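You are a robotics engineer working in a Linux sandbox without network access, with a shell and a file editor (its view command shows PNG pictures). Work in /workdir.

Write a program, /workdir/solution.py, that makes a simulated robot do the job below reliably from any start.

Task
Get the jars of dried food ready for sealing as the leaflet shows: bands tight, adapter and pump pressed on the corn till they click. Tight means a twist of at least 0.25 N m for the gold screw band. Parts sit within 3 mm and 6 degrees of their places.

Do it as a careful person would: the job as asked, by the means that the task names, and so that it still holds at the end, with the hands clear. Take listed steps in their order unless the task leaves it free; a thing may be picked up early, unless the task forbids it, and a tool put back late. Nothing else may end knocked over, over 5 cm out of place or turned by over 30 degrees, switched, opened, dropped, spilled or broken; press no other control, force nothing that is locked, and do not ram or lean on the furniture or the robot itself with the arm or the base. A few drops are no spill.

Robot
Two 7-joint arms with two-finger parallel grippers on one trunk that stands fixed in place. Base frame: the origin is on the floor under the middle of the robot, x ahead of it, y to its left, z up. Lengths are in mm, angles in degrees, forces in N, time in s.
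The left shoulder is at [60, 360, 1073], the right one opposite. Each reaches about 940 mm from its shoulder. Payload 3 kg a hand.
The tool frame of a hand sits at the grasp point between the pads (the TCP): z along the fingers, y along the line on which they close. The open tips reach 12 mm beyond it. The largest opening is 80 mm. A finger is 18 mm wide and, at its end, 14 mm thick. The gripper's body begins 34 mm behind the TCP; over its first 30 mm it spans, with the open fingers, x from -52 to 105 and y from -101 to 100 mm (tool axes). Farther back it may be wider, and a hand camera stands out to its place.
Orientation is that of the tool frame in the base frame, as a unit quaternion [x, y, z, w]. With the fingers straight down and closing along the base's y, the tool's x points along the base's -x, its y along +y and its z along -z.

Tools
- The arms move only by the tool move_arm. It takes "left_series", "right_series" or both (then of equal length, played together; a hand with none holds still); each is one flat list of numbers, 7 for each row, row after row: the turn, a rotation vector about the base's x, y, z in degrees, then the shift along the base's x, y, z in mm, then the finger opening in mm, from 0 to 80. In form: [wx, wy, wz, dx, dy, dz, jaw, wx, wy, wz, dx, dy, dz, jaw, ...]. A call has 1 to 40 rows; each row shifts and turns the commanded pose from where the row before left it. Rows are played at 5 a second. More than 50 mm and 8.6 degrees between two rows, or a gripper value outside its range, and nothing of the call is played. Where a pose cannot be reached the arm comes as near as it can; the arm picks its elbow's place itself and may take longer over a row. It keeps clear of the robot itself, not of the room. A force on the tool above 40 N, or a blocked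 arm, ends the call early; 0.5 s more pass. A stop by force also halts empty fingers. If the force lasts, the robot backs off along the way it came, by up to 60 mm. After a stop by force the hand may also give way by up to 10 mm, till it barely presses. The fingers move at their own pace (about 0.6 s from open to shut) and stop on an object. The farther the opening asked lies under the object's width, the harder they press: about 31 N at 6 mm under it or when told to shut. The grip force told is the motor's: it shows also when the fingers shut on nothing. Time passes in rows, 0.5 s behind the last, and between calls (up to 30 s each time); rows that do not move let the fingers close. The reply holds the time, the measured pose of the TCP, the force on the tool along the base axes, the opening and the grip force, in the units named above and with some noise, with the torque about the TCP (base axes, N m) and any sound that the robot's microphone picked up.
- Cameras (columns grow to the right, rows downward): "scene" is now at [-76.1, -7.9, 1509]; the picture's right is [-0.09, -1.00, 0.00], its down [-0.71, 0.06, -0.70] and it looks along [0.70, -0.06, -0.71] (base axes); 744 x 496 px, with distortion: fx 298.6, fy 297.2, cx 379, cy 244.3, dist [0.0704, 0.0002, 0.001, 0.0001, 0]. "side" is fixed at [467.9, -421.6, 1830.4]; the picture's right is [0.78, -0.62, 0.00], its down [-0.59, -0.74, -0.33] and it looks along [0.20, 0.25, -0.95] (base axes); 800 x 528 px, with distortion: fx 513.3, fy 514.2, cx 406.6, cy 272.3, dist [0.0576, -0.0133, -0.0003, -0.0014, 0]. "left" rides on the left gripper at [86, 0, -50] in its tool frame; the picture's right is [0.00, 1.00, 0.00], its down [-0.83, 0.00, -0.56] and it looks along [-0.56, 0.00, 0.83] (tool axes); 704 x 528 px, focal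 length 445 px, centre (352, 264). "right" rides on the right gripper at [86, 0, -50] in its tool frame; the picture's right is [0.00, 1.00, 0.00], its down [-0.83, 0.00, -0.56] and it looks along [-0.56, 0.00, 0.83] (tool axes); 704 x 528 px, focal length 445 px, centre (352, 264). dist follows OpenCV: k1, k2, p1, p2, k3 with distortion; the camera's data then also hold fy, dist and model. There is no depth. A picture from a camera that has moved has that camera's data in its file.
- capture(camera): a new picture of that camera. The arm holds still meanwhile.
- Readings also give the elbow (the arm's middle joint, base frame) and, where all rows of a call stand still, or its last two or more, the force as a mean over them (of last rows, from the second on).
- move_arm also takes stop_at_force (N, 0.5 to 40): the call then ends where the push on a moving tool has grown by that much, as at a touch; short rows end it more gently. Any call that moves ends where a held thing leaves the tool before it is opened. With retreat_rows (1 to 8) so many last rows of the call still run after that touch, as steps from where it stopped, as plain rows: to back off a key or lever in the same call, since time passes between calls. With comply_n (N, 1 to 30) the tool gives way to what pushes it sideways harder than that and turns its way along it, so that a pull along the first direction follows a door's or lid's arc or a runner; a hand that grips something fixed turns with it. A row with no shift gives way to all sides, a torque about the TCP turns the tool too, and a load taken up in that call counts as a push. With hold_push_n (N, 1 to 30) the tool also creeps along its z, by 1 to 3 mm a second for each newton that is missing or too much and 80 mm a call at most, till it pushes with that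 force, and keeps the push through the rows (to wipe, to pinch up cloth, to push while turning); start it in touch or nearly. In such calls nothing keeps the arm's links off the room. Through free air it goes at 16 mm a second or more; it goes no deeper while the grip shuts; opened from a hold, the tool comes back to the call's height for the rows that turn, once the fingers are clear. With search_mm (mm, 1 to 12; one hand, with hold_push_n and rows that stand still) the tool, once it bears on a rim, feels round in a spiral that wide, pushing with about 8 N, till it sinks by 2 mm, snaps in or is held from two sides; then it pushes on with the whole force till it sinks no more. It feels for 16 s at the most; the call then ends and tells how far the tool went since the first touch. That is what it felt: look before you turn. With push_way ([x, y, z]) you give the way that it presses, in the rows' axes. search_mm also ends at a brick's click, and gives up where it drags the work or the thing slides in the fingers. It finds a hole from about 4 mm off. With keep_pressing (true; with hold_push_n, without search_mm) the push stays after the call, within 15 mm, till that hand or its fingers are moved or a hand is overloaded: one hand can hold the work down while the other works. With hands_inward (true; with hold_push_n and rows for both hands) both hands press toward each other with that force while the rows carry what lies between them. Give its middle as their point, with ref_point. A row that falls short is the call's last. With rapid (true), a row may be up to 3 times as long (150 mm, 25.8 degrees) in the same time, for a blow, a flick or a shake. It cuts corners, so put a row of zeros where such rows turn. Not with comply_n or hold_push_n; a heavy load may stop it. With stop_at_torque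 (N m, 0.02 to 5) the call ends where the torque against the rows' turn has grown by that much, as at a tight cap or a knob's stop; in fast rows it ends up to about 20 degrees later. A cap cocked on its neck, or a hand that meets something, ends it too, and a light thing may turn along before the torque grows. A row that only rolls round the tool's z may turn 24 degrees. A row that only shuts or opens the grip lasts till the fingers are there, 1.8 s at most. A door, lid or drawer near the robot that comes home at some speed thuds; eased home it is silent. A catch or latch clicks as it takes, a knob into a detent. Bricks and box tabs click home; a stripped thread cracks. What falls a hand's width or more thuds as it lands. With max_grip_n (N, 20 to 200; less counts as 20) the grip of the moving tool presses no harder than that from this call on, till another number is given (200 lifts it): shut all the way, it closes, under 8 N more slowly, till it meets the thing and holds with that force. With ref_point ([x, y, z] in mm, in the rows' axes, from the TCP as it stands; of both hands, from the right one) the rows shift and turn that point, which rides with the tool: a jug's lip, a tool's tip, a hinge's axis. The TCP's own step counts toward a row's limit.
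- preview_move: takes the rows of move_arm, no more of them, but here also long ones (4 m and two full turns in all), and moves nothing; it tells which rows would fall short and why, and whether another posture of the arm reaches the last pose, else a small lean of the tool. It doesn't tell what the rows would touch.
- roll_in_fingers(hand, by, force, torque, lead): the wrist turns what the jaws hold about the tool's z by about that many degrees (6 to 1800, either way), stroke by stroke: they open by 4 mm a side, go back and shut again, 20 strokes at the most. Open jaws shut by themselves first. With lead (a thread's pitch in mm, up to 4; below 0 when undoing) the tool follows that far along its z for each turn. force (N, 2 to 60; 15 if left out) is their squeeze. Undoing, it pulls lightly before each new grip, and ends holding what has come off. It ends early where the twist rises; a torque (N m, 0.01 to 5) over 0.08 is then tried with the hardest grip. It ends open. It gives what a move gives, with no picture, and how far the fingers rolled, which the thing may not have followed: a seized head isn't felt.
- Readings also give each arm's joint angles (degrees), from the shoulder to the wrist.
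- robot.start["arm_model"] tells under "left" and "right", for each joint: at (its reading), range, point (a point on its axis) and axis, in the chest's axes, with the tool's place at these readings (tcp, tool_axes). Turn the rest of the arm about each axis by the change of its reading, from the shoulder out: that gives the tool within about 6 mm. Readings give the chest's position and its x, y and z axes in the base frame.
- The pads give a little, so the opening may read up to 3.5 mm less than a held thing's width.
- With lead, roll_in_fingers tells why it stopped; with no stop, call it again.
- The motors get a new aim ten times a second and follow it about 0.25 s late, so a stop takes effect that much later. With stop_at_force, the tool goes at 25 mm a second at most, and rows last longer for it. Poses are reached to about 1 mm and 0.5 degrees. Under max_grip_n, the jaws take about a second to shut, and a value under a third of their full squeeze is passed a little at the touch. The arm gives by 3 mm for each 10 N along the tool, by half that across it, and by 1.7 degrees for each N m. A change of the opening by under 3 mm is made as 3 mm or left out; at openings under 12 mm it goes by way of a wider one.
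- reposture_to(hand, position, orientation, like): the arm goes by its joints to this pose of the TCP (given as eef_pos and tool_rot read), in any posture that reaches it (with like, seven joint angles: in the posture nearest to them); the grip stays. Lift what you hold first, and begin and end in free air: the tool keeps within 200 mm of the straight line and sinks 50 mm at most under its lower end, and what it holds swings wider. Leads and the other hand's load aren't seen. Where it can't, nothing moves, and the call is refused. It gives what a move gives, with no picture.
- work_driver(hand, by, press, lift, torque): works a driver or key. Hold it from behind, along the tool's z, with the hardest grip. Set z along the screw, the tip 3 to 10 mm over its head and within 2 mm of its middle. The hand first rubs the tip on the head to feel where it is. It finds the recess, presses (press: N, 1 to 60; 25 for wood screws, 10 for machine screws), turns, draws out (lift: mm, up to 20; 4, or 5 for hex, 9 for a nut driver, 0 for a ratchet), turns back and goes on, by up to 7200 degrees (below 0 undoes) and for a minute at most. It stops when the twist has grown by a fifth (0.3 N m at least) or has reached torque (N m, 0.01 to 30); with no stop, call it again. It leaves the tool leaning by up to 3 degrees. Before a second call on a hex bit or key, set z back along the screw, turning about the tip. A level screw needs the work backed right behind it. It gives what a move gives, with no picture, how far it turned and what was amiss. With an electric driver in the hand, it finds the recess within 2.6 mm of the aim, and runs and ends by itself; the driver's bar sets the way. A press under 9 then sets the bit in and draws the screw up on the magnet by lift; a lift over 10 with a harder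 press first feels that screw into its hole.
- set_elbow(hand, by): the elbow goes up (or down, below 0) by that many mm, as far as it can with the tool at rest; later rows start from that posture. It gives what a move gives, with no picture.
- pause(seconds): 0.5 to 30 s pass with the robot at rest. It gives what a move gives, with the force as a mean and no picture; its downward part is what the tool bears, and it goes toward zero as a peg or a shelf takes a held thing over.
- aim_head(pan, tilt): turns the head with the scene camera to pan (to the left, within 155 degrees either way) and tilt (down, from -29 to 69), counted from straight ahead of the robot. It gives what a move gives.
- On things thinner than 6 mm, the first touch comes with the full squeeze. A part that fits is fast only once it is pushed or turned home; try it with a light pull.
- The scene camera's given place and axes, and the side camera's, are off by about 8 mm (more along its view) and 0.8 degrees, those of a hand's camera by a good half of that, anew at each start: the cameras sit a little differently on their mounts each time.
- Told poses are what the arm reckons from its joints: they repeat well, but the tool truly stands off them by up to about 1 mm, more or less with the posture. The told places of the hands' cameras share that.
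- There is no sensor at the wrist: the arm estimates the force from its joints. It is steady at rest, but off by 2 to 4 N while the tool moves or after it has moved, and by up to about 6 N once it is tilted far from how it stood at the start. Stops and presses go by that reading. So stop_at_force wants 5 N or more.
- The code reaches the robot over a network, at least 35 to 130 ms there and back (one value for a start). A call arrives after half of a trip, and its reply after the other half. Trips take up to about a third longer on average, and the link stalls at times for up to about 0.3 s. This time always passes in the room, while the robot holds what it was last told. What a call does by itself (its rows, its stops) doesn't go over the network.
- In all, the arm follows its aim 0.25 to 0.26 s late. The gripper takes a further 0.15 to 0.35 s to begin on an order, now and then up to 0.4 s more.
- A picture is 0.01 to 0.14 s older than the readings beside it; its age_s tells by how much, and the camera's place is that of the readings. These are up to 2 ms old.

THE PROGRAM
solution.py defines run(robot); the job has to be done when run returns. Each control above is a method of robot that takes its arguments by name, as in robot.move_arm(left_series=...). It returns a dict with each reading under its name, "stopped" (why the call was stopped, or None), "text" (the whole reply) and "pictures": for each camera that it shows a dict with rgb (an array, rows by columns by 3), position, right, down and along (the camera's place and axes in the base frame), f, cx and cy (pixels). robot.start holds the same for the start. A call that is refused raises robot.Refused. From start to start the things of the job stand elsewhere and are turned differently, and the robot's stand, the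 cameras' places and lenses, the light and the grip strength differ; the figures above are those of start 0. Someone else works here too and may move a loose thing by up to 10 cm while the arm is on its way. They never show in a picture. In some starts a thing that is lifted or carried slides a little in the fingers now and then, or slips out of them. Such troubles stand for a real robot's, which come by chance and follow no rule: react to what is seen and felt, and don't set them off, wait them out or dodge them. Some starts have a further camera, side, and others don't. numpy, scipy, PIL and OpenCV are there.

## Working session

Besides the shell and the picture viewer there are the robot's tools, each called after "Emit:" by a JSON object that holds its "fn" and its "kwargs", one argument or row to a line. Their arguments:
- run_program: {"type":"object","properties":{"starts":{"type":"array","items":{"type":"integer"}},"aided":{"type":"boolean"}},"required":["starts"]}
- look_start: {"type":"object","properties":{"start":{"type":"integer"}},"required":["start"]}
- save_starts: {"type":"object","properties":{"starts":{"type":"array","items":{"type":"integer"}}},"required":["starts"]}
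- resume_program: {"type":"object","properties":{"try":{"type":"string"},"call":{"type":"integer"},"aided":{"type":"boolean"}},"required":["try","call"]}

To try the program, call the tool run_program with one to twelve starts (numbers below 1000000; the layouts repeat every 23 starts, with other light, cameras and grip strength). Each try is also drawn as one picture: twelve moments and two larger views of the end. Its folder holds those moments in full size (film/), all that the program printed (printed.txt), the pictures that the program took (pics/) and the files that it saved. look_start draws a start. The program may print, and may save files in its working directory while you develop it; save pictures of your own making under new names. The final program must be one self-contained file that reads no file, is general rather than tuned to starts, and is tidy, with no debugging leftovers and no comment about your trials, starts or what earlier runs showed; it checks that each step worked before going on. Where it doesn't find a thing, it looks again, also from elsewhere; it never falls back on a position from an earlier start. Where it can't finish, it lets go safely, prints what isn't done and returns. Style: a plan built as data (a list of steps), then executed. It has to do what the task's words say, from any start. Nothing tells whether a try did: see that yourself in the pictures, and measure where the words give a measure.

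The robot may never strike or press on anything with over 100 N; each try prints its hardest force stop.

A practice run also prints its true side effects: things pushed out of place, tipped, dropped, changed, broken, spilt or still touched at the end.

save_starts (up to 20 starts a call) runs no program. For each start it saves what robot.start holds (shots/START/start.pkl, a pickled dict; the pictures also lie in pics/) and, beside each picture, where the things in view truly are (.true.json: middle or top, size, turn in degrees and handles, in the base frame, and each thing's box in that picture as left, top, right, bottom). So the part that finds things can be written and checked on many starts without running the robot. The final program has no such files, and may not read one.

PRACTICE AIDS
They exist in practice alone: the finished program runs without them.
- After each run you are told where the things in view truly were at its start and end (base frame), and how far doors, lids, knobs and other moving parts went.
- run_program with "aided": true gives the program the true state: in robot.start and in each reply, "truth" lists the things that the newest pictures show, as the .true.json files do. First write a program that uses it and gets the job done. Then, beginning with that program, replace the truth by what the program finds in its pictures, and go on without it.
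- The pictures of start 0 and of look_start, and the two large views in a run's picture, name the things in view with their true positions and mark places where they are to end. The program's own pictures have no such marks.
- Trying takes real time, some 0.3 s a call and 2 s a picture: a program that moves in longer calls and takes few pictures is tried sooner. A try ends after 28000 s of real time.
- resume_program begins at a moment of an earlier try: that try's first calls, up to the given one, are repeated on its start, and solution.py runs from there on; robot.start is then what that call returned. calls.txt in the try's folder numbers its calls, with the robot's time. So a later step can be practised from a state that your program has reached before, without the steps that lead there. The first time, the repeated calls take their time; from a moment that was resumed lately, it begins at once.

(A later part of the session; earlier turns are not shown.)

```bash
cd /workdir/dev; cat p4.py
```

```text
# ---------------------------------------------------------------------------------------------
# The job
# ---------------------------------------------------------------------------------------------

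TWIST = 0.42            # N m: what counts as tight, with room for the error of the reading
MOST_TWIST = 0.75       # N m: where a turn ends, to spare the thread


class Job:
    """The robot at the table: one method for each kind of step."""

    def __init__(self, robot):
        self.left, self.right = self.arms = Arm(robot, "left"), Arm(robot, "right")
        self.scene = Scene()

    # -- getting about

    def park(self, arm):
        middle = self.scene.holder.middle[1] if self.scene.holder else -70
        home = arm.upright(np.array([530, middle + 440 * arm.side, TABLE + 300]))
        if np.linalg.norm(arm.pose.position - home.position) > 30:
            arm.travel(home, self.scene.ceiling())
        if abs(arm.joints[2]) > 30 and not arm.load:
            arm.raise_elbow()

    def go(self, arm, goal):
        """Takes an arm to a pose, with the other one out of its way."""
        self.park(self.left if arm is self.right else self.right)
        if abs(arm.joints[2]) > 45 and not arm.load:
            self.park(arm)
        arm.travel(goal, self.scene.ceiling())

    def look_at(self, arm, target, distance):
        self.go(arm, arm.viewpoint(target, distance))
        return arm.look()

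    # -- getting to know the table

    def find_holder(self):
        for x, y in ((720, -60), (650, -220), (650, 120), (850, -60)):
            holder, match = find_holder(self.look_at(self.right, np.array([x, y, TABLE]), 400))
            if match > 0.45:
                self.scene.set_holder(holder)
                return
        raise Trouble("the holder is not to be seen")

    def calibrate(self, name):
        """Finds out how a hand's camera sits, by rolling the hand over a ring."""
        arm = getattr(self, name)
        rings = [ring_of(self.scene.holder, food).at(18.5) for food in FOODS]
        ring = min(rings, key=lambda top: apart(top, arm.shoulder))
        stations = [(ring, 110, roll) for roll in (-120, 0, 120)]
        stations += [(np.mean(rings, axis=0), 200, roll) for roll in (120, 0, -120)]
        views = []
        for station in stations:
            self.go(arm, arm.pointing(*station))
            views.append(arm.look())
        arm.cast = colour_cast([view.picture for view in views])
        mount, holder, count, error = calibrate(views, self.scene.holder)
        if count < 8 or error > 0.8:
            raise Trouble("the rings do not fit together")
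        arm.mount = mount
        self.scene.set_holder(holder)

    def survey(self, arm, thorough):
        """Looks over an arm's half of the table for its tray and the loose parts."""
        scene = self.scene
        middle = scene.holder.middle[1]

        def spot(x, y):
            return np.array([x, middle + arm.side * y, TABLE])

        ahead = bearing(spot(730, 290) - arm.shoulder)
        poses = [watching(spot(730, 290), 400, attitude(ahead + yaw * arm.side, -10))
                 for yaw in (95, 0, -95)]
        spots = [(610, 290)] + thorough * [(600, 100), (820, 100), (820, 360), (600, 400)]
        views = []
        for pose in poses + [arm.viewpoint(spot(x, y), 380) for x, y in spots]:
            self.go(arm, pose)
            views.append(arm.look())
        for view in views:
            view.hide(*(thing.skin() for thing in scene.placed()))

        def half(step, z):
            across = middle + 320 * arm.side + np.arange(-340, 340, step)
            return grid(np.arange(400, 1060, step), across, z)

        def on_this_side(thing):
            return (thing.middle[1] - middle) * arm.side > 0

        if not any(map(on_this_side, scene.trays)):
            tray, match = find_tray(views, half(2, TABLE + TRAY_RIM))
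            if match < 0.45:
                raise Trouble(f"the {arm.name} tray is not to be seen")
            scene.trays.append(tray)
        found = find_parts(views, (*HOLDS, "stand"), scene.floor(half(5, 0).reshape(-1, 3)))
        scene.loose = [thing for thing in scene.loose if not on_this_side(thing)]
        scene.loose += [thing for thing in found
                        if on_this_side(thing) and not any(map(thing.overlaps, scene.placed()))]

    def locate_holder(self, arm):
        """Measures the holder's pose anew."""
        scene = self.scene
        middle = scene.holder.middle
        for x, y in ((0, 0), (-70, 60), (40, -60)):
            view = self.look_at(arm, middle + [x, y * arm.side, 0], 380)
            guess = find_holder(view)[0]
            seats = {food: sight(view, scene.seat(food).over(ring_of(guess, food).foot))
                     for food in FOODS}
            seats = {food: seat for food, seat in seats.items() if seat}
            if len(seats) > 2:
                scene.set_holder(holder_under(seats))
                return
        raise Trouble("the holder is not to be seen")

    def take_stock(self):
        """Looks for the loose parts with the hands that are free; harder if some are missing."""
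        for thorough in (False, True):
            for arm in self.arms:
                if not arm.load:
                    self.survey(arm, thorough)
            known = self.scene.loose + self.scene.placed() + [a.load for a in self.arms if a.load]
            missing = PARTS - Counter(thing.kind for thing in known)
            if not missing:
                return
        print("Not to be seen: " + ", ".join(missing.elements()))

    def recover(self):
        """After a trouble: finds out where everything is now."""
        if len(self.scene.trays) == 2:
            self.locate_holder(self.left if self.right.load else self.right)
            self.take_stock()

    def draw_holder_near(self):
        """Pinches the walls of the two nearest rings together and slides the holder, if need be."""
        arm, scene = self.right, self.scene
        shift = plan_pull(scene, *self.arms)
        if np.linalg.norm(shift) < 12:
            return

        def pinch(first, second):
            return arm.across((first.at(16) + second.at(16)) / 2, second.foot - first.foot)

        rings = sorted((ring_of(scene.holder, food) for food in FOODS), key=lambda r: r.foot[0])[:2]
        arm.jaw = 64
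        self.go(arm, pinch(*rings).backed(1.5 * HOVER))
        view = arm.look()
        rings = [sight(view, ring) for ring in rings]
        if not all(rings):
            raise Trouble("the holder is no longer where it was")
        arm.grip(pinch(*rings), 41.5)
        arm.move(arm.aim.shifted(shift), stride=10)
        arm.release(64)
        self.locate_holder(arm)

    # -- fetching

    def take(self, grasp):
        arm, kind = grasp.arm, grasp.thing.kind
        arm.jaw = HOLDS[kind].opening
        self.go(arm, grasp.pose.backed(HOVER))
        thing = sight(arm.look(), grasp.thing)
        if not thing:
            raise Trouble(f"the {kind} is no longer where it was")
        load = grasp.pose.holding(grasp.thing)
        pose = pose_for(load, thing, grasp.pose.rotation)
        arm.grip(pose, HOLDS[kind].width, HOLDS[kind].squeeze)
        arm.load = load
        self.scene.loose = [other for other in self.scene.loose if other is not grasp.thing]

    def choose(self, kind, food):
        """A grasp of a part for a stack. If need be, things are first moved to make it possible."""
        scene = self.scene
        for limit in (250, 250, 1000):
            things = [thing for thing in scene.loose if thing.kind == kind]
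            if not things:
                raise Trouble(f"no {kind} is to be seen")
            grasp = plan_grasp(scene, self.arms, things, scene.place(kind, food))
            if grasp.cost < limit or not self.relay(things[0], food):
                break
        if not grasp.arm or grasp.thing not in scene.loose:
            raise Trouble(f"the {kind} is out of reach")
        return grasp

    def relay(self, thing, food):
        """Moves a part that lies awkwardly to a free spot, or else a part that is in its way."""
        for part in sorted(self.scene.loose, key=lambda part: apart(part.middle, thing.middle)):
            if part.kind in HOLDS and apart(part.middle, thing.middle) < 150:
                grasp, spot = plan_relay(self.scene, self.arms, part, food)
                if grasp.arm:
                    self.take(grasp)
                    self.set_aside(grasp.arm, [spot])
                    return True
        return False

    def fetch(self, kind, food):
        """Gets a part into a hand that can set it on a stack. Returns that hand's plan."""
        if not any(arm.load for arm in self.arms):
            self.take(self.choose(kind, food))
        site = Site(self.scene, self.scene.place(kind, food))
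        plan = cheapest(site.approach(arm, arm.load) for arm in self.arms
                        if arm.load and arm.load.kind == kind)
        if not plan.arm:
            self.stand_back()
            raise Trouble(f"the {kind} could not be seated as it was held")
        return plan

    def set_aside(self, arm, spots):
        plan = cheapest(Site(self.scene, spot).approach(arm, arm.load) for spot in spots)
        self.go(arm, plan.pose.shifted(15 * UP))
        arm.feel(6, plan.pose.shifted(-2 * UP))
        arm.release(HOLDS[plan.thing.kind].opening)
        self.scene.loose.append(plan.thing)

    def bring(self, kind, food):
        """Brings a part to just over its seat. Returns the arm and the tool's pose at the end."""
        hold = HOLDS[kind]
        plan = self.fetch(kind, food)
        arm, (beside, over) = plan.arm, hold.peek
        self.go(arm, plan.pose.shifted(over * UP - beside * at_height(plan.pose.rotation[:, 0], 0)))
        view = arm.look()
        arm.find_load(view)
        self.find_seat(view, food)
        pose = pose_for(arm.load, self.scene.place(kind, food), plan.pose.rotation)
        arm.move(pose.shifted(over * UP), pose.shifted((hold.entry + 6) * UP), stride=25)
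        return arm, pose

    def leave(self, arm, food, opening):
        self.scene.stacks[food].append(self.scene.place(arm.load.kind, food))
        arm.release(opening)

    # -- looking at a stack

    def handier_arm(self, food):
        """The right arm, unless the left one is at the stack and can work on it upright."""
        top = self.scene.place("lid", food).at(HOVER + 25)
        at_ease = self.left.slack(self.left.upright(top)) > 10
        return self.left if at_ease and apart(self.left.pose.position, top) < 60 else self.right

    def look_down(self, arm, food):
        top = self.scene.place("lid", food).foot
        if np.linalg.norm(arm.pose.to_tool(top) - HOVER * UP) > 35 or arm.jaw < 30:
            arm.jaw = OPEN
            self.go(arm, arm.pointing(top, HOVER + 10, 0))
        return arm.look()

    def find_seat(self, view, food):
        """Measures where a stack stands. Returns its top part as the picture shows it."""
        seat = sight(view, self.scene.seat(food))
        if not seat:
            raise Trouble(f"the {self.scene.seat(food).kind} is not where it should be")
        self.scene.set_stack(food, seat.middle)
        return seat

    def is_on(self, kind, food):
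        """Whether an earlier attempt has left this part on the stack."""
        stack = self.scene.stacks[food]
        if stack[-1].kind == kind and not sight(self.look_down(self.right, food), stack[-1], 13):
            stack.pop()
        return stack[-1].kind == kind

    # -- the leaflet's steps

    def lower(self, kind, food):
        arm, pose = self.bring(kind, food)
        arm.probe(pose.shifted(-3 * UP), 12, 1.5)
        self.leave(arm, food, OPEN)
        return arm, pose

    def stand_jar(self, food):
        arm = self.right if self.is_on(food, food) else self.lower(food, food)[0]
        self.find_seat(self.look_down(arm, food), food)

    def lay_absorber(self, food):
        """The fingers do not fit into a jar beside an absorber. So they let go of it at the rim,
        and then draw it to the middle under their tips."""
        if not self.is_on("absorber", food):
            arm, pose = self.bring("absorber", food)
            tips = pose.to_base(corners(finger_boxes(arm.width)))[..., 2].min()
            arm.feel(7, pose.shifted((self.scene.seat(food).at(99)[2] - tips) * UP))
            self.leave(arm, food, arm.width + 4.5)
        arm = self.handier_arm(food)
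        for _ in range(5):
            view = self.look_down(arm, food)
            jar = self.find_seat(view, food)
            absorber = sight(view, self.scene.place("absorber", food), 13)
            if not absorber:
                raise Trouble("the absorber is not to be seen in the jar")
            way = at_height(jar.foot - absorber.foot, 0)
            if np.linalg.norm(way) < 1.2:
                return
            touch = arm.upright(absorber.at(28) + 0.3 * way)
            arm.set_jaws(0)
            arm.move(touch.backed(20))
            arm.feel(5, touch.backed(-3))
            if arm.pose.position[2] < touch.position[2] + 5:
                goal = arm.aim.shifted(way + 0.5 * unit(way))
                arm.push(4, [arm.aim] * 2 + arm.path(arm.aim, goal, 1.5))
            arm.move(arm.aim.backed(40))
        raise Trouble("the absorber does not stay in the middle")

    def lay_lid(self, food):
        """A lid that clings to a pad is stripped off on the jar's rim. One that lies off the
        middle is squeezed into line with the jar's neck."""
        arm, hold = self.right, HOLDS["lid"]
        if not self.is_on("lid", food):
            arm, pose = self.lower("lid", food)
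            if not sight(arm.look(), self.scene.seat(food)):
                arm.set_jaws(hold.width + 7)
                arm.feel(20, pose.shifted(-12 * UP))
                arm.release(OPEN)
        place = self.scene.seat(food)
        for _ in range(4):
            lid = sight(self.look_down(arm, food), place)
            if not lid:
                raise Trouble("the lid is not to be seen on the jar")
            if apart(lid.foot, place.foot) < 1.8:
                return
            arm = self.handier_arm(food)
            squeeze = arm.across(place.at(8), lid.foot - place.foot)
            self.go(arm, squeeze.backed(20))
            arm.grip(squeeze, hold.width, hold.squeeze)
            arm.release(OPEN)
        raise Trouble("the lid does not stay in the middle")

    def screw_band(self, food):
        """For the last of the way the jar is pressed down and braced against its ring, or it
        would turn along too soon."""
        scene = self.scene
        if not self.is_on("band", food):
            arm, pose = self.bring("band", food)
            arm.probe(pose, 2 * THREAD, 1)
            self.leave(arm, food, OPEN)
            scene.seat(food).foot[2] += THREAD
        self.twist(food, 240, 8)
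        scene.stacks[food][-1] = scene.place("band", food)
        if not any(self.twist(food, 60, 24, brace) > TWIST for brace in (8, 10, 12, 14)):
            raise Trouble("the band does not get tight")
        arm = self.right
        top = arm.upright(scene.seat(food).at(29))
        arm.set_jaws(56)
        arm.move(top.backed(2 * THREAD))
        arm.feel(8, top.backed(-3))
        proud = arm.pose.position[2] - top.position[2]
        arm.move(top.backed(HOVER))
        if proud > THREAD / 2:
            self.twist(food, -100, 24, 8)
            raise Trouble("the band jammed before it was home")

    def twist(self, food, angle, force, brace=0):
        """Presses a band down and turns it clockwise. Returns the twist that it took in the end."""
        arm, band = self.right, self.scene.seat(food)
        seen = sight(self.look_down(arm, food), band)
        if not seen or apart(seen.foot, band.foot) > 4:
            raise Trouble("the band is not where it should be")
        start = arm.upright(band.at(13), angle / 2)
        arm.jaw = OPEN
        arm.move(start.backed(HOVER))
        arm.grip(start, HOLDS["band"].width)
        idle = arm.torque[2]
        strokes = [start.turned(-share * angle * UP, start.position)
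                   for share in np.linspace(-0.25, 1, 32).clip(0)]
        inward = unit(at_height(self.scene.holder.middle - band.foot, 0))
        twist = arm.push(force, strokes, brace * inward, stop_at_torque=MOST_TWIST)
        arm.set_jaws(OPEN)
        idle = (idle + arm.torque[2]) / 2
        arm.move(arm.aim.backed(HOVER), stride=20)
        return twist - idle

    def press_on(self, kind, food):
        if self.scene.seat(food).kind == kind:
            return
        arm, pose = self.bring(kind, food)
        arm.heard = ""
        arm.probe(pose.shifted((HOLDS[kind].entry - 7) * UP), 3, 1.8)
        for force in (20, 25, 30, 30):
            if "snap" not in arm.heard:
                arm.push(force)
        if "snap" not in arm.heard:
            raise Trouble(f"the {kind} did not click")
        self.leave(arm, food, HOLDS[kind].opening)

    def stand_back(self):
        """Sets down what a hand still holds, and takes both hands clear."""
        for arm in self.arms:
            if arm.load:
                self.set_aside(arm, free_spots(self.scene, arm.pose.carrying(arm.load)))
            self.park(arm)


@dataclass(frozen=True)
class Step:
    title: str
    action: object
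    arguments: tuple = ()


ATTEMPTS = 3
PLAN = [
    Step("find the holder", Job.find_holder),
    Step("calibrate the right camera", Job.calibrate, ("right",)),
    Step("calibrate the left camera", Job.calibrate, ("left",)),
    Step("look over the trays", Job.take_stock),
    Step("bring the holder within reach", Job.draw_holder_near),
    *[Step(f"stand the {food} in the holder", Job.stand_jar, (food,)) for food in FOODS],
    *[Step(f"lay an absorber on the {food}", Job.lay_absorber, (food,)) for food in FOODS],
    *[Step(f"lay a lid on the {food}", Job.lay_lid, (food,)) for food in FOODS],
    *[Step(f"screw a band on the {food}", Job.screw_band, (food,))
      for food in FOODS if food != "corn"],
    Step("press the adapter on the corn", Job.press_on, ("adapter", "corn")),
    Step("press the pump into the adapter", Job.press_on, ("pump", "corn")),
    Step("take the hands clear", Job.stand_back),
]


def attempt(job, step, refused):
    """Carries out a step, several times if need be. Tells whether it worked."""
    for number in range(ATTEMPTS):
        try:
            if number:
                job.recover()
            step.action(job, *step.arguments)
            return True
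        except (Trouble, refused) as trouble:
            print(f"{step.title}: {trouble}")
    return False


def run(robot):
    job = Job(robot)
    for number, step in enumerate(PLAN):
        if not attempt(job, step, robot.Refused):
            print(f"Not done: {step.title}, and the {len(PLAN) - number - 1} steps after it.")
            return
```

```bash
cd /workdir/dev; cat p1.py; cat tail.py mk.py
```

```text
"""Gets four jars of dried food ready for sealing, in the order of the leaflet.

Lengths are in mm, angles in degrees and forces in N, all in the robot's base frame.
"""
from collections import Counter
from dataclasses import dataclass, field, replace
from itertools import product

import cv2
import numpy as np
from scipy.optimize import least_squares
from scipy.spatial.transform import Rotation

UP = np.array([0.0, 0.0, 1.0])

# ---------------------------------------------------------------------------------------------
# The parts
# ---------------------------------------------------------------------------------------------

TABLE = 740.0           # height of the table's top
TRAY = 4.4              # a tray's floor over the table
TRAY_RIM = 11.0
TRAY_HALF = (166.0, 155.0)
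LID_STAND = 12.0        # a lid's stand over the tray
PUMP_STAND = 11.0       # the nozzle of the pump in its stand, over the tray
BOARD = 19.0            # the holder's board over the table
THREAD = 4.8            # how far a band goes down as it is screwed on
RING_PITCH = 114.6
RING_CORNERS = {"peas": (-1, 1), "corn": (-1, -1), "carrots": (1, 1), "beets": (1, -1)}
FOODS = tuple(RING_CORNERS)
PARTS = Counter(FOODS, absorber=4, lid=4, band=3, adapter=1, pump=1)

# How high each part's foot ends over the board, and on what it sits.
LEVELS = {**dict.fromkeys(FOODS, 0.0), "absorber": 68.0, "lid": 96.7, "band": 84.0,
          "adapter": 80.2, "pump": 121.2}

# Colour classes: ranges of hue and saturation in the plane (log R/G, log B/G).
COLOURS = {
    "wood": (-62, -44, 0.27, 0.66),
    "gold": (-105, -63, 0.20, 1.30),
    "teal": (152, 200, 0.16, 0.50),
    "peas": (-128, -93, 0.35, 2.00),
    "corn": (-92, -64, 0.40, 2.00),
    "carrots": (-50, -15, 0.35, 2.00),
    "beets": (-5, 45, 0.15, 2.00),
    "peas ring": (-140, -108, 0.45, 2.00),
    "corn ring": (-104, -69, 0.50, 3.00),
    "carrots ring": (-62, -35, 0.60, 3.00),
    "beets ring": (22, 60, 0.40, 2.00),
}
WOOD_CHROMA = np.array([0.26, -0.36], np.float32)


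@dataclass(frozen=True)
class Shape:
    """A round part, as circles (radius, height, ...) about its axis.

    A slope is that of the surface's normal: 90 along the axis, 0 straight out.
    """
    hull: tuple         # (radius, height): their convex hull is the outline
    rims: tuple         # (radius, height, slope): edges on the surface
    patches: tuple      # (radius, height, slope, colour): what it looks like
    beside: tuple       # (radius, height, colour): where that colour has to end
    height: float
    crisp: float        # the share of its edges that a good picture shows

    @property
    def radius(self):
        return max(radius for radius, _ in self.hull)


def jar_shape(food):
    return Shape(hull=((36.6, 5), (36.6, 71), (34.8, 80), (34.2, 91), (32.3, 97.3)),
                 rims=((32.3, 97.3, 90), (29.6, 98, 90), (30.5, 64, 90),
                       (36.8, 25, 0), (36.8, 50, 0)),
                 patches=tuple((r, 66, 90, c) for r in (8, 17, 25) for c in (food, "grainy")),
                 beside=((48, 66, food), (52, 66, "grainy")), height=98, crisp=0.7)


def ring_shape(food):
    colour = food + " ring"
    return Shape(hull=((43.7, 0), (43.7, 18.5)), rims=((43.7, 18.5, 90),),
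                 patches=((41.5, 18.5, 90, colour),),
                 beside=((57, 10, colour),), height=18.5, crisp=0.9)


SHAPES = {
    "absorber": Shape(hull=((18, 1.5), (18, 14.5), (16.6, 16)),
                      rims=((18, 5, 0), (18, 11, 0)),
                      patches=((5, 16, 90, "bright"), (13, 16, 90, "bright")),
                      beside=((23, 9, "bright"),), height=16, crisp=0.85),
    "lid": Shape(hull=((33.9, 0.8), (33.5, 3)), rims=((29.6, 3, 90), (26.6, 1.8, 90)),
                 patches=tuple((r, 3, 90, "gold") for r in (6, 15, 24, 31)),
                 beside=((41, 3, "gold"),), height=3, crisp=0.9),
    "band": Shape(hull=((36.2, 0.5), (36, 14.5), (34.8, 17)), rims=((28.5, 17, 90),),
                  patches=((32, 17, 90, "gold"),),
                  beside=((8, 9, "gold"), (48, 9, "gold")), height=17, crisp=0.95),
    "adapter": Shape(hull=((42.8, 1), (42.7, 18), (39.7, 25)),
                     rims=((5.5, 49.5, 90), (16.15, 51, 90)),
                     patches=((11, 51, 90, "teal"), (26, 30, 90, "teal"), (36, 26, 90, "teal")),
                     beside=((56, 14, "teal"),), height=51, crisp=0.85),
    "stand": Shape(hull=((26.6, 0), (26.6, 19)), rims=((17.2, 19, 90), (26.6, 19, 90)),
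                   patches=((22, 19, 90, "teal"),),
                   beside=((38, 10, "teal"),), height=19, crisp=0.85),
    "pump": Shape(hull=((11, 10), (20, 22), (20.2, 41), (20.2, 76.5), (20, 97), (17, 100)),
                  rims=((20.2, 41, 0), (20.2, 76.5, 0), (8, 100.5, 90), (17, 100, 90)),
                  patches=((20, 30, 0, "white"), (20, 48, 0, "teal"), (20, 69, 0, "teal"),
                           (20, 88, 0, "white"), (13, 100, 90, "white"), (3, 100, 90, "teal")),
                  beside=((31, 58, "teal"),), height=100, crisp=0.75),
    **{food: jar_shape(food) for food in FOODS},
    **{food + " ring": ring_shape(food) for food in FOODS},
}


@dataclass(eq=False)
class Thing:
    """A part and its pose: the middle of its foot, and the axis from there to its top."""
    kind: str
    foot: np.ndarray
    axis: np.ndarray = field(default_factory=UP.copy)
    edges: float = 0.0      # how well its edges matched the picture: about 1 at best
    colour: float = 0.0     # how well its colours did

    @property
    def shape(self):
        return SHAPES[self.kind]

    @property
    def middle(self):
        return self.at(self.shape.height / 2)

    @property
    def score(self):
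        return 2 * self.edges + self.colour

    def at(self, height):
        return self.foot + height * self.axis

    def over(self, point, rise=0.0):
        """The same thing with its foot over a point, and higher by rise."""
        return replace(self, foot=at_height(point, self.foot[2] + rise))

    def overlaps(self, other):
        """Whether the two claim the same place, as seen from above."""
        if {self.kind, other.kind} == {"pump", "stand"}:
            return False
        mine, theirs = (np.linspace(t.at(0.2 * t.shape.height), t.at(0.85 * t.shape.height), 5)
                        for t in (self, other))
        gap = np.linalg.norm((mine[:, None] - theirs)[..., :2], axis=-1).min()
        return gap < 0.75 * (self.shape.radius + other.shape.radius)

    def skin(self):
        """Points on its surface, for keeping clear of it."""
        circles = list(self.shape.hull) + [rim[:2] for rim in self.shape.rims]
        for (r0, h0), (r1, h1) in zip(self.shape.hull, self.shape.hull[1:]):
            circles += [(max(r0, r1), h) for h in np.arange(h0 + 12, h1, 12)]
        circles += [(r / 2, h) for r, h in (self.shape.hull[0], self.shape.hull[-1])]
        rounds = [self.at(h) + r * spokes(self.axis, 20) for r, h in circles]
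        return np.concatenate(rounds + [[self.foot]])


# ---------------------------------------------------------------------------------------------
# Geometry
# ---------------------------------------------------------------------------------------------

def unit(v):
    return v / np.maximum(np.linalg.norm(v, axis=-1, keepdims=True), 1e-9)


def turn(rotation_vector):
    return Rotation.from_rotvec(rotation_vector, degrees=True).as_matrix()


def turn_between(before, after):
    return Rotation.from_matrix(after @ before.T).as_rotvec(degrees=True)


def heading(degrees):
    angle = np.radians(degrees)
    return np.stack([np.cos(angle), np.sin(angle), 0 * angle], -1)


def bearing(v):
    return float(np.degrees(np.arctan2(v[1], v[0])))


def wrap(degrees):
    return (degrees + 180) % 360 - 180


def apart(a, b):
    """The distance of two points as seen from above."""
    return float(np.hypot(a[0] - b[0], a[1] - b[1]))


def at_height(point, z):
    return np.array([point[0], point[1], z], float)


def spokes(axis, count):
    """Unit vectors evenly spread round an axis."""
    first = unit(np.cross([0, 1, 0] if abs(axis[2]) > 0.7 else UP, axis))
    flat = heading(np.arange(count) * 360 / count)
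    return flat[:, :1] * first + flat[:, 1:2] * np.cross(axis, first)


def grid(xs, ys, z):
    x, y = np.meshgrid(xs, ys, indexing="ij")
    return np.stack([x, y, np.full(x.shape, float(z))], -1)


@dataclass(frozen=True, eq=False)
class Pose:
    """A place and an orientation of the tool."""
    position: np.ndarray
    rotation: np.ndarray

    def shifted(self, by):
        return Pose(self.position + by, self.rotation)

    def backed(self, by):
        """The pose drawn back along the fingers."""
        return self.shifted(-by * self.rotation[:, 2])

    def raised_to(self, z):
        return Pose(at_height(self.position, max(z, self.position[2])), self.rotation)

    def turned(self, rotation_vector, pivot):
        change = turn(rotation_vector)
        return Pose(pivot + change @ (self.position - pivot), change @ self.rotation)

    def to_base(self, points):
        return self.position + points @ self.rotation.T

    def to_tool(self, points):
        return (points - self.position) @ self.rotation

    def holding(self, thing):
        """The thing in the tool's frame."""
        return replace(thing, foot=self.to_tool(thing.foot), axis=thing.axis @ self.rotation)

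    def carrying(self, load):
        """The load in the base frame."""
        return replace(load, foot=self.to_base(load.foot), axis=self.rotation @ load.axis)


@dataclass(frozen=True, eq=False)
class Slab:
    """A rectangle on the table: a tray or the holder's board. middle is level with its edge."""
    middle: np.ndarray
    yaw: float
    half: tuple = (118.0, 115.0)

    def point(self, x, y):
        return self.middle + x * heading(self.yaw) + y * heading(self.yaw + 90)

    def distance(self, points):
        """How far these points lie outside of it, as seen from above."""
        return (abs((points - self.middle) @ turn(self.yaw * UP))[..., :2] - self.half).max(-1)

    def skin(self, inset=0.0):
        corners = [self.point(x * (self.half[0] - inset), y * (self.half[1] - inset))
                   for x, y in ((1, 1), (-1, 1), (-1, -1), (1, -1), (1, 1))]
        return np.concatenate([np.linspace(a, b, 80) for a, b in zip(corners, corners[1:])])


def ring_of(holder, food):
    return Thing(food + " ring", holder.point(*np.multiply(RING_CORNERS[food], RING_PITCH / 2)))


# ---------------------------------------------------------------------------------------------
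# Seeing
# ---------------------------------------------------------------------------------------------

def chroma(rgb):
    logs = np.log(cv2.GaussianBlur(rgb.astype(np.float32), (0, 0), 0.9) + 6)
    return logs[..., [0, 2]] - logs[..., [1]]


def colour_cast(pictures):
    """The colour of the light as a camera shows it, judged by the wood in its pictures."""
    tones = np.concatenate([chroma(p["rgb"])[(p["rgb"].max(-1) < 245) & (p["rgb"].max(-1) > 70)][::7]
                            for p in pictures])
    wood = np.array([0.34, -0.48])
    for reach in (0.2, 0.12, 0.1):
        near = np.linalg.norm(tones - wood, axis=1) < reach
        if near.any():
            wood = np.median(tones[near], axis=0)
    return (wood - WOOD_CHROMA).astype(np.float32)


class View:
    """A hand camera's picture. mount corrects the camera's told place: a shift and a turn."""

    def __init__(self, picture, mount, cast):
        self.picture = picture
        self.rgb = np.asarray(picture["rgb"])
        self.focal = picture["f"]
        self.centre = np.array([picture["cx"], picture["cy"]])
        self.cast = cast
        self.remount(mount)
        lab = cv2.cvtColor(self.rgb.astype(np.float32) / 255, cv2.COLOR_RGB2Lab)
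        self.lab = cv2.GaussianBlur(lab, (0, 0), 0.8)
        self.slopes = [cv2.Sobel(self.lab, -1, *order, scale=1 / 8) for order in ((1, 0), (0, 1))]
        tone = chroma(self.rgb) - cast
        self.hue = np.degrees(np.arctan2(tone[..., 1], tone[..., 0]))
        self.saturation = np.linalg.norm(tone, axis=-1)
        self.clear = np.pad(np.ones(np.array(self.hue.shape) - 6, np.float32), 3)
        self.masks = {}

    def remount(self, mount):
        told = np.array([self.picture[key] for key in ("right", "down", "along")])
        self.place = np.asarray(self.picture["position"]) + mount[:3] @ told
        self.axes = turn(mount[3:]) @ told

    def project(self, points):
        local = (points - self.place) @ self.axes.T
        return local[..., :2] / np.maximum(local[..., 2:], 1.0) * self.focal + self.centre

    def lift(self, pixels, z):
        """The points at height z that show at these pixels."""
        flat = (np.asarray(pixels, float) - self.centre) / self.focal
        rays = np.concatenate([flat, np.ones_like(flat[..., :1])], -1) @ self.axes
        return self.place + rays * (z - self.place[2]) / np.minimum(rays[..., 2:], -1e-3)

    def without(self, clouds):
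        """The clear part of the picture, less what lies behind these clouds of points."""
        clear = self.clear.copy()
        for points in clouds:
            pixels = np.clip(self.project(points), -3000, 3000).astype(np.int32)
            cv2.fillConvexPoly(clear, cv2.convexHull(pixels), 0)
            cv2.polylines(clear, [cv2.convexHull(pixels)], True, 0, 7)
        return clear

    def hide(self, *clouds):
        self.clear = self.without(clouds)

    def mask(self, colour):
        if colour not in self.masks:
            self.masks[colour] = self.classify(colour).astype(np.float32)
        return self.masks[colour]

    def classify(self, colour):
        light = self.lab[..., 0]
        if colour == "grainy":
            along, across = (slope[..., 0] / (light + 15) for slope in self.slopes)
            xx, yy, xy = (cv2.GaussianBlur(m, (0, 0), 4)
                          for m in (along * along, across * across, along * across))
            return xx + yy - np.hypot(xx - yy, 2 * xy) > 0.0004
        if colour == "bright":
            around = cv2.blur(cv2.blur(light, (111, 111)), (111, 111))
            return self.mask("white") * (light > np.minimum(1.08 * around, 98))
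        if colour == "white":
            warm = (abs(wrap(self.hue + 60)) < 70) & (self.saturation < 0.17)
            return ((warm | (self.saturation < 0.11)) & (light > 25)) | (self.rgb.min(-1) > 232)
        low, high, pale, deep = COLOURS[colour]
        return (((self.hue - low) % 360 < high - low)
                & (self.saturation > pale) & (self.saturation < deep))


def sample(image, pixels):
    """The image's values at any array of pixel positions; zero outside of it."""
    flat = np.clip(pixels.reshape(-1, 2), -9, 9999).astype(np.float32)
    table = np.resize(flat, (len(flat) // 512 + 1, 512, 2))
    values = cv2.remap(image, table, None, cv2.INTER_LINEAR).reshape(-1, *image.shape[2:])
    return values[:len(flat)].reshape(pixels.shape[:-1] + image.shape[2:])
< truncated lines 367-462 >
... 2, 1.5, 1):
        points, normals, pixels, _ = match_edges(view, thing, reach)
        first = pivot + (points - pivot - axes @ change[:3]) @ turn(axes @ change[3:])
        now = view.project(points)
        rows = np.stack([((view.project(moved(first, change + step)) - now) * normals).sum(1) * 100
                         for step in np.eye(6) / 100], 1)
        misses, step = ((pixels - now) * normals).sum(1), np.zeros(6)
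        for _ in range(5):
            weighted = rows.T * 0.3 / (1 + ((misses - rows @ step) / (0.5 * reach)) ** 2)
            step = np.linalg.solve(weighted @ rows + np.diag(doubt ** -2),
                                   weighted @ misses - change / doubt ** 2)
        change = change + step
        thing = replace(guess, foot=moved(guess.foot, change),
                        axis=turn(axes @ change[3:]) @ guess.axis)
    return replace(thing, edges=match_edges(view, thing, 1)[3],
                   colour=float(colour_match(view, thing.shape, thing.foot, thing.axis)))


def sight(view, thing, reach=10):
    """The thing as a picture shows it, within reach of where it should be; None if it does not."""
    guess = slide_to_edges(view, thing, reach)
    level, askew = fit(view, guess), fit(view, guess, (30, 30, 5, 5, 5, 10))
    best = askew if askew.edges > level.edges + 0.15 else level
    if thing.kind in ("lid", "absorber") and best.edges + best.colour < 1.05:
        return None
    return best if best.edges > 0.62 else None


def end_match(view, pump):
    """How well the picture shows the pump's two ends, which tell the way it points."""
    points, normals = outline(view, pump)
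    ends = abs((points - pump.foot) @ pump.axis - 58) > 38
    strength = edge_strength(view, view.project(points[ends]), normals[ends])
    return (strength / (strength + 2)).mean()


def right_way_round(views, thing):
    """A lying pump looks much the same from either end: this tries both."""
    if thing.kind != "pump" or thing.axis[2] > 0.5:
        return thing
    return max(thing, replace(thing, foot=thing.at(117), axis=-thing.axis), key=lambda pump: sum(
        end_match(view, fit(view, slide_to_edges(view, pump, 3))) for view in views))


def resting_poses(kind):
    """The ways a part may rest: the height of its middle over the floor, and its axis."""
    shape = SHAPES[kind]
    poses = [(shape.height / 2, UP)]
    if kind == "lid":
        poses += [(shape.height / 2 + LID_STAND, UP)]
    if kind == "pump":
        poses += [(shape.height / 2 + PUMP_STAND, UP)]
        poses += [(shape.radius, heading(angle)) for angle in range(0, 360, 15)]
    return poses


def find(view, kind, floors, most=8):
    """What looks like this kind of part and rests on one of these floor points."""
    shape = SHAPES[kind]
    guesses = []
    for height, axis in resting_poses(kind):
        middles = floors + height * UP
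        middles = middles[(sample(view.clear, view.project(middles)) > 0)
                          & (unit(view.place - middles)[:, 2] > 0.3)]
        feet = middles - axis * shape.height / 2
        if kind == "pump":
            feet = feet[sample(view.mask("teal"), view.project(feet + 58 * axis))
                        + abs(axis[2]) > 0]
        match = colour_match(view, shape, feet, axis) if len(feet) else np.zeros(1)
        for _ in range(most):
            best = match.argmax()
            if match[best] < 0.4:
                break
            gaps = np.linalg.norm(feet - feet[best], axis=1)
            level_with_it = (gaps < 0.6 * shape.radius) & (match > match[best] - 0.04)
            guesses.append(Thing(kind, feet[level_with_it].mean(0), axis, colour=match[best]))
            match[gaps < 1.3 * shape.radius] = 0
    guesses = sorted(guesses, key=lambda guess: -guess.colour)[:2 * most]
    things = [fit(view, slide_to_edges(view, guess, 8)) for guess in guesses]
    return [thing for thing in things if thing.edges > 0.7 and thing.colour > 0.45]


def find_parts(views, kinds, floors):
    """The parts that these pictures show. Of two in one place, the one seen more often counts."""
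    sightings = [[thing for kind in kinds for thing in find(view, kind, floors)] for view in views]

    def support(thing):
        return thing.score + sum(
            max([other.score - 1.5 for other in seen if other.kind == thing.kind
                 and np.linalg.norm(other.foot - thing.foot) < 4], default=0)
            for seen in sightings)

    kept = []
    for thing in sorted(sum(sightings, []), key=support, reverse=True):
        if not any(thing.overlaps(other) for other in kept):
            kept.append(right_way_round(views, thing))
    return kept


def find_holder(view):
    """Where the colours of the holder's four rings match best, and how well: 1 at best."""
    step = 4
    feet = grid(np.arange(400, 1050, step), np.arange(-500, 450, step), TABLE + BOARD)
    maps = {food: colour_match(view, SHAPES[food + " ring"], feet, UP).astype(np.float32)
            for food in FOODS}
    found = []
    for yaw in range(0, 360, 2):
        match = 0
        for food in FOODS:
            x, y, _ = ring_of(Slab(np.zeros(3), yaw), food).foot / step
            match = match + cv2.warpAffine(maps[food], np.array([[1, 0, -y], [0, 1, -x]]),
                                           feet.shape[1::-1]) / len(FOODS)
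        match = cv2.GaussianBlur(match, (0, 0), 0.6)
        found.append((Slab(feet.reshape(-1, 3)[match.argmax()], yaw), float(match.max())))
    return max(found, key=lambda entry: entry[1])


def rings_in(view, holder, reach, rise):
    """The rings that a picture shows well, each fitted by itself."""
    rings = {food: fit(view, slide_to_edges(view, ring_of(holder, food), reach),
                       (30, 30, rise, 0, 0, 0)) for food in FOODS}
    return {food: ring for food, ring in rings.items() if ring.edges > 0.5 and ring.colour > 0.4}


def holder_under(rings):
    """The holder's pose that goes with two or more of its rings."""
    seen = np.array([complex(*ring.foot[:2]) for ring in rings.values()])
    model = np.array([complex(*RING_CORNERS[food]) for food in rings]) * RING_PITCH / 2
    yaw = np.angle(np.vdot(model - model.mean(), seen))
    middle = (seen - model * np.exp(1j * yaw)).mean()
    return Slab(np.array([middle.real, middle.imag, TABLE + BOARD]), np.degrees(yaw))


def calibrate(views, holder):
    """The camera's mount and the holder's pose that explain the rings in all these pictures."""
    def unpack(values):
        return values[:6], Slab(holder.middle + [*values[6:8], 0], holder.yaw + values[8])

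    def misses(values, pairs):
        mount, board = unpack(values)
        errors = [mount / [5, 5, 8, 0.6, 0.6, 0.6]]
        for view, food, offsets, normals, pixels in pairs:
            view.remount(mount)
            seen = view.project(ring_of(board, food).foot + offsets)
            errors.append(((seen - pixels) * normals).sum(1))
        return np.concatenate(errors)

    values = np.zeros(9)
    for reach, rise in ((20, 8), (6, 2), (2, 0.5)):
        mount, board = unpack(values)
        pairs = []
        for view in views:
            view.remount(mount)
            for food, ring in rings_in(view, board, reach, rise).items():
                points, normals, pixels, _ = match_edges(view, ring, 1)
                top = points[:, 2] > ring.middle[2]
                pairs.append((view, food, points[top] - ring.foot, normals[top], pixels[top]))
        result = least_squares(misses, values, args=(pairs,), loss="soft_l1", f_scale=0.5)
        values = result.x
    return (*unpack(values), len(pairs), float(np.median(abs(result.fun))))


def find_tray(views, cells):
    """Where a tray's rim best parts the wood from the rest on a grid, and how well: 1 at best."""
    step = cells[1, 0, 0] - cells[0, 0, 0]
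    shown = [sample(view.clear, view.project(cells)) for view in views]
    votes = [1 - 2 * sample(view.mask("wood"), view.project(cells)) for view in views]
    metal = (np.multiply(shown, votes).sum(0) / np.maximum(sum(shown), 1)).astype(np.float32)
    around = grid(*[np.arange(-250 // step, 250 // step + 1) * step] * 2, 0)
    found = []
    for yaw in range(180):
        outside = Slab(np.zeros(3), yaw, TRAY_HALF).distance(around)
        template = -np.sign(outside) * (abs(outside) < 12)
        match = cv2.filter2D(metal, -1, template / abs(template).sum(), borderType=cv2.BORDER_CONSTANT)
        found.append((Slab(cells.reshape(-1, 3)[match.argmax()], yaw, TRAY_HALF), float(match.max())))
    return max(found, key=lambda entry: entry[1])


# ======== dev only ========
import json, traceback, time
np.set_printoptions(precision=1,suppress=True,linewidth=200)
LOG=None
def log(*a):
    global LOG
    LOG=LOG or open('log.txt','w'); print(*a,file=LOG,flush=True)
KIND={'gold jar lid':'lid','gold screw band':'band','oxygen absorber':'absorber','teal jar adapter':'adapter',**{'jar of dried '+f:f for f in FOODS}}
class Spy:
    def __init__(s,r):
        s.r=r; s.start=dict(r.start); s.Refused=r.Refused; s.n=0; s.truth=[]; s.looks=open('looks.jsonl','w')
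        if 'left' not in (s.start.get('pictures') or {}) or 'right' not in s.start['pictures']: s.start['pictures']={k:{'rgb':np.full((9,9,3),99,np.uint8)} for k in ('left','right')}
    def __getattr__(s,n):
        def f(**k):
            o=getattr(s.r,n)(**k); s.n+=1; s.last=o
            if n=='capture':
                s.truth=o.get('truth') or []; a={b.name:b for b in JOB.arms}.get(k['camera']); log(f' #{s.n} LOOK {k["camera"]}')
                if a: print(json.dumps(dict(n=s.n,arm=a.name,width=a.width,pose=[a.pose.position.tolist(),a.pose.rotation.tolist()],state=dump(JOB),truth=[{q:t[q] for q in t if q in('name','centre','yaw','size','tilt')} for t in s.truth]),default=lambda x:np.asarray(x).tolist()),file=s.looks,flush=True)
            else:
                h=k.get('hand') or ('left' if 'left_series' in k else 'right'); g=lambda q:np.array(o[h+'_'+q])
                opt={q:v for q,v in k.items() if 'series' not in q and q not in('push_way','position','orientation','like','hand')}
                extra=[l for l in o['text'].splitlines() if 'heard' in l or 'search' in l or 'felt' in l]
                log(f' #{s.n} {o["clock"]:.0f}s {h[0]} {n[:4]}{len(k.get(h+"_series",[]))//7}',*[f'{q}={v}' for q,v in opt.items()],g('eef_pos'),'F',g('contact_force').round().astype(int),'Tz %.2f w %.1f'%(g('wrist_torque')[2],g('gripper_width')),'j3 %d ey %d'%(g('joint angles')[2],g('elbow')[1]),(o['stopped'] or '').replace('stopped in ','').replace(' hand)',')').replace('the force on the tool changed by as much','TOUCH')[:46],*extra)
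            return o
        return f
def T2(t): return t and [t.kind,t.foot.tolist(),t.axis.tolist()]
def S2(s): return s and [s.middle.tolist(),float(s.yaw),list(map(float,s.half))]
def dump(job):
    sc=job.scene
    return dict(holder=S2(sc.holder),trays=[S2(t) for t in sc.trays],loose=[T2(t) for t in sc.loose],stacks={f:[T2(t) for t in s] for f,s in sc.stacks.items()},arms={a.name:dict(mount=a.mount.tolist(),cast=a.cast.tolist(),jaw=float(a.jaw),load=T2(a.load)) for a in job.arms})
def restore(job,d):
    T=lambda t: t and Thing(t[0],np.array(t[1]),np.array(t[2])); S=lambda s: s and Slab(np.array(s[0]),s[1],tuple(s[2])); sc=job.scene
    sc.holder=S(d['holder']); sc.trays=[S(t) for t in d['trays']]; sc.loose=[T(t) for t in d['loose']]
    if 'stacks' in d: sc.stacks={f:[T(t) for t in s] for f,s in d['stacks'].items()}
    elif sc.holder:
        sc.set_holder(sc.holder)
        for f in FOODS: sc.stacks[f]+=[sc.place(k,f) for k in d['done'][f]]
    for a in job.arms:
        e=d['arms'][a.name]; a.mount=np.array(e['mount']); a.cast=np.array(e['cast'],np.float32); a.jaw=e['jaw']; a.load=T(e['load'])
def err(t):
    c=[np.array(q['centre']) for q in SPY.truth if KIND.get(q['name'],'pump' if 'pump' in q['name'] else '')==t.kind]
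    if not c: return ''
    e=min((t.middle-q for q in c),key=np.linalg.norm)
    return f'err {e}' if np.linalg.norm(e)<25 else ''
def show(t): return t and f'{t.kind} {t.middle} tilt {np.linalg.norm(swing(UP,t.axis)):.1f}@{bearing(t.axis):.0f} e{t.edges:.2f} c{t.colour:.2f} {err(t)}'
def hook(owner,name,after):
    f=owner[name] if isinstance(owner,dict) else getattr(owner,name)
    def g(*a,**k):
        o=f(*a,**k); after(o,*a,**k); return o
    owner.__setitem__(name,g) if isinstance(owner,dict) else setattr(owner,name,g)
G=globals()
hook(Job,'survey',lambda o,j,a,t: log('   survey',a.name,t,' '.join(f'{t.kind[:4]}{t.edges:.1f}'+(f'{t.middle}@{bearing(t.axis):.0f}' if t.kind=='pump' else '') for t in j.scene.loose if (t.middle[1]-j.scene.holder.middle[1])*a.side>0)))
hook(Job,'twist',lambda o,j,*a: log('   twist',a,'%.2f'%o))
hook(Trouble,'__init__',lambda o,s,m: log('   !! TROUBLE',m))
hook(G,'sight',lambda o,v,t,*a,**k: log('   sight',show(o) or f'NONE {t.kind} {t.middle}',o and f'moved {o.middle-t.middle}'))
hook(G,'plan_pull',lambda o,*a: log('   pull',o))
hook(G,'find_holder',lambda o,*a: log('   holder',o[0].middle,o[0].yaw,round(o[1],2)))
hook(G,'holder_under',lambda o,r: log('   holder_under',o.middle,round(o.yaw,1),len(r)))
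hook(G,'calibrate',lambda o,*a: log('   cal',np.round(o[0],2).tolist(),o[1].middle,round(o[1].yaw,1),o[2],round(o[3],2)))
hook(G,'plan_grasp',lambda o,s,a,t,p: log('   grasp %.0f'%o.cost,o.arm and (o.arm.name,o.thing.middle,'lean %.0f roll %.0f'%(lean_of(o.pose),o.arm.wrist(o.pose)[1]))))
hook(Arm,'find_load',lambda o,a,v: log('   load',a.load.at(HOLDS[a.load.kind].grips[0][0]),'pitch %.1f'%np.degrees(np.arctan2(a.load.axis[0],-a.load.axis[2])),show(a.pose.carrying(a.load))))
_attempt=attempt
def attempt(job,step,refused):
    global JOB
    JOB=job
    if RESUME and step is PLAN[0]: restore(job,RESUME['state'])
    log(f'== {step.title} (call {SPY.n})'); print(json.dumps(dict(call=SPY.n,title=step.title,state=dump(job))),file=open('steps.jsonl','a'))
    try: ok=_attempt(job,step,refused)
    except Exception: print(traceback.format_exc()[-900:]); return False
    return ok
_run=run
def run(robot):
    global SPY
    SPY=Spy(robot)
    if RESUME: SPY.n=RESUME['call']; del PLAN[:[s.title for s in PLAN].index(RESUME['title'])]
    if STOP: del PLAN[[STOP in s.title for s in PLAN].index(True):]
    _run(SPY)
import sys,json,argparse
a=argparse.ArgumentParser(); a.add_argument('run',nargs='?'); a.add_argument('title',nargs='?'); a.add_argument('--stop'); a.add_argument('--extra'); a.add_argument('--final',action='store_true'); a=a.parse_args()
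D='/workdir/dev/'; s=''.join(open(D+f'p{i}.py').read() for i in (1,2,3,4))
if not a.final:
    r=a.run and [d for d in map(json.loads,open(f'/workdir/runs/{a.run}/steps.jsonl')) if a.title in d['title']][0]
    if r: print('resume at call',r['call'],r['title'])
    s+=open(D+'tail.py').read()+f'\nRESUME={r!r}\nSTOP={a.stop!r}\n'+(open(D+a.extra).read() if a.extra else '')
compile(s,'s','exec'); open('/workdir/solution.py','w').write(s)
```

```bash
cd /workdir/dev; sed -n 364,466p p1.py; cat tr.py; cat lg.sh; cat ed.py; ls /workdir/runs | tail -15
```

```text
    table = np.resize(flat, (len(flat) // 512 + 1, 512, 2))
    values = cv2.remap(image, table, None, cv2.INTER_LINEAR).reshape(-1, *image.shape[2:])
    return values[:len(flat)].reshape(pixels.shape[:-1] + image.shape[2:])


def facing(view, points, out, axis, slope):
    normal = out * np.cos(np.radians(slope)) + axis * np.sin(np.radians(slope))
    return (unit(view.place - points) * normal).sum(-1)


def colour_match(view, shape, feet, axis):
    """How well the colours fit a part at each of these places: 1 at best."""
    out = spokes(axis, 16)
    feet = feet[..., None, :]
    counts = {}
    for radius, height, slope, colour in shape.patches:
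        points = feet + radius * out + height * axis
        pixels = view.project(points)
        faces = facing(view, points, out, axis, slope) > 0.25
        shown = faces * sample(view.clear, pixels)
        count = np.sum([shown * sample(view.mask(colour), pixels), shown, faces], -1)
        counts[colour] = counts.get(colour, 0) + count
    match = np.min([hits / np.maximum(shown, 0.6 * due + 1)
                    for hits, shown, due in counts.values()], axis=0)
    spill = 0
    for radius, height, colour in shape.beside:
        pixels = view.project(feet + radius * out + height * axis)
        shown = sample(view.clear, pixels)
        share = (shown * sample(view.mask(colour), pixels)).sum(-1) / (shown.sum(-1) + 1)
        spill = np.maximum(spill, share)
    return match * (1 - spill ** 2)


def outline(view, thing, count=90):
    """Points on the edges that a thing should show, and their normals in the picture."""
    out = spokes(thing.axis, 72)
    cloud = np.concatenate([thing.at(h) + r * out for r, h in thing.shape.hull])
    pixels = view.project(cloud)
    order = cv2.convexHull(pixels.astype(np.float32), returnPoints=False)[:, 0]
    order = np.append(order, order[0])
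    sides = np.diff(pixels[order], axis=0)
    run = np.append(0, np.cumsum(np.linalg.norm(sides, axis=1) + 1e-6))
    marks = (np.arange(count) + 0.5) * run[-1] / count
    points = [np.stack([np.interp(marks, run, c) for c in cloud[order].T], -1)]
    tangents = [sides[np.searchsorted(run, marks) - 1]]
    for radius, height, slope in thing.shape.rims:
        rim = thing.at(height) + radius * out
        faces = facing(view, rim, out, thing.axis, slope) > 0.2
        pixels = view.project(rim)
        points.append(rim[faces])
        tangents.append((np.roll(pixels, -1, 0) - np.roll(pixels, 1, 0))[faces])
    return np.concatenate(points), unit(np.concatenate(tangents))[:, ::-1] * [1, -1]


def edge_strength(view, pixels, normals):
    """How strongly the picture changes along the normals, and not across them."""
    du, dv = (sample(slope, pixels) for slope in view.slopes)
    along = np.linalg.norm(du * normals[..., :1] + dv * normals[..., 1:], axis=-1)
    across = np.linalg.norm(du * normals[..., 1:] - dv * normals[..., :1], axis=-1)
    return np.maximum(along - 1.5 * across, 0) * (sample(view.clear, pixels) > 0.99)


def match_edges(view, thing, reach):
    """Pairs the outline with edges about reach pixels off: points, normals, pixels, share."""
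    points, normals = outline(view, thing)
    pixels = view.project(points)
    offsets = np.arange(-2 * reach, 2 * reach + 0.1, 0.25)
    strength = edge_strength(view, pixels[:, None] + offsets[:, None] * normals[:, None],
                             normals[:, None])
    strength = cv2.GaussianBlur(strength, (7, 1), 1.5)
    peak = np.zeros(strength.shape, bool)
    peak[:, 1:-1] = (strength[:, 1:-1] > strength[:, :-2]) & (strength[:, 1:-1] >= strength[:, 2:])
    merit = peak * (strength > 0.6) * np.sqrt(strength) * np.exp(-0.5 * (offsets / reach) ** 2)
    found = merit.max(1) > 0
    offset = offsets[merit.argmax(1)]
    shown = max((sample(view.clear, pixels) > 0.99).sum(), 0.5 * len(points))
    share = (found & (abs(offset) < 1.3)).sum() / shown / thing.shape.crisp
    return points[found], normals[found], (pixels + offset[:, None] * normals)[found], share


def slide_to_edges(view, thing, reach, ways=np.eye(3)[:2]):
    """The thing, shifted along the given ways to where its outline meets most edges."""
    points, normals = outline(view, thing, 60)
    steps = np.linspace(-reach, reach, 2 * min(int(reach / 0.7), 12) + 1)
    shifts = np.array(list(product(steps, repeat=len(ways)))) @ ways
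    strength = edge_strength(view, view.project(points + shifts[:, None]), normals)
    return replace(thing, foot=thing.foot + shifts[(strength / (strength + 2)).sum(1).argmax()])


def fit(view, thing, doubt=(30, 30, 0, 0, 0, 10), axes=np.eye(3)):
    """Fits a thing's outline to a picture. doubt: about its place along and turn about the axes."""
    doubt = np.maximum(doubt, 0.01)
    guess, pivot = thing, thing.middle

    def moved(points, change):
        return pivot + axes @ change[:3] + (points - pivot) @ turn(axes @ change[3:]).T

    change = np.zeros(6)
    for reach in (3, 2, 1.5, 1):
        points, normals, pixels, _ = match_edges(view, thing, reach)
        first = pivot + (points - pivot - axes @ change[:3]) @ turn(axes @ change[3:])
        now = view.project(points)
        rows = np.stack([((view.project(moved(first, change + step)) - now) * normals).sum(1) * 100
import json,sys,numpy as np
run=sys.argv[1]; L=[json.loads(l) for l in open(f'/workdir/runs/{run}/looks.jsonl')]; S=[json.loads(l) for l in open(f'/workdir/runs/{run}/steps.jsonl')]; last={}
for d in L:
    for j in d['truth']:
        if 'dried' in j['name']:
            for a in d['truth']:
                e=np.array(a['centre'])-j['centre']
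                if 'absorber' in a['name'] and np.hypot(*e[:2])<20 and e[2]<40:
                    o=(*e[:2].astype(int).tolist(),int((a['yaw']-j['yaw'])%360)); k=j['name'][13:]
                    if k not in last or np.abs(np.subtract(o,last[k])[:2]).sum()>1: print(d['n'],k,o,'|',[s['title'] for s in S if s['call']<d['n']][-1][4:].replace(' on the','')); last[k]=o
#!/bin/bash
# lg.sh run 'from' 'to' : compact log excerpt
sed -n "/== .*$2/,/== .*${3:-ZZZ}/p" /workdir/runs/$1/log.txt | grep -v LOOK | sed 's/hold_push_n/P/; s/stop_at_torque/T/; s/stop_at_force/S/; s/ j3 .*ey -\?[0-9]*//; s/ tilt 0.0@[-0-9]*//; s/moved.*//; s/  */ /g; s/\[ /[/g; s/array//' | cut -c1-${W:-140}
def sub(f,a,b,count=1):
    f='/workdir/dev/'+f; p=open(f).read(); assert a in p,(f,a[:60]); open(f,'w').write(p.replace(a,b) if count==0 else p.replace(a,b,count))
def between(f,a,z,b):
    """replaces from a up to (not including) z"""
    f='/workdir/dev/'+f; p=open(f).read(); i=p.index(a); j=p.index(z,i+1) if z else len(p); open(f,'w').write(p[:i]+b+p[j:])
023_start22
024_start0
024_start1
024_start7
025_start0
026_start1
027_start1
028_start1
029_start1
029_start22
029_start5
029_start7
030_start7
031_start7
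032_start5
```

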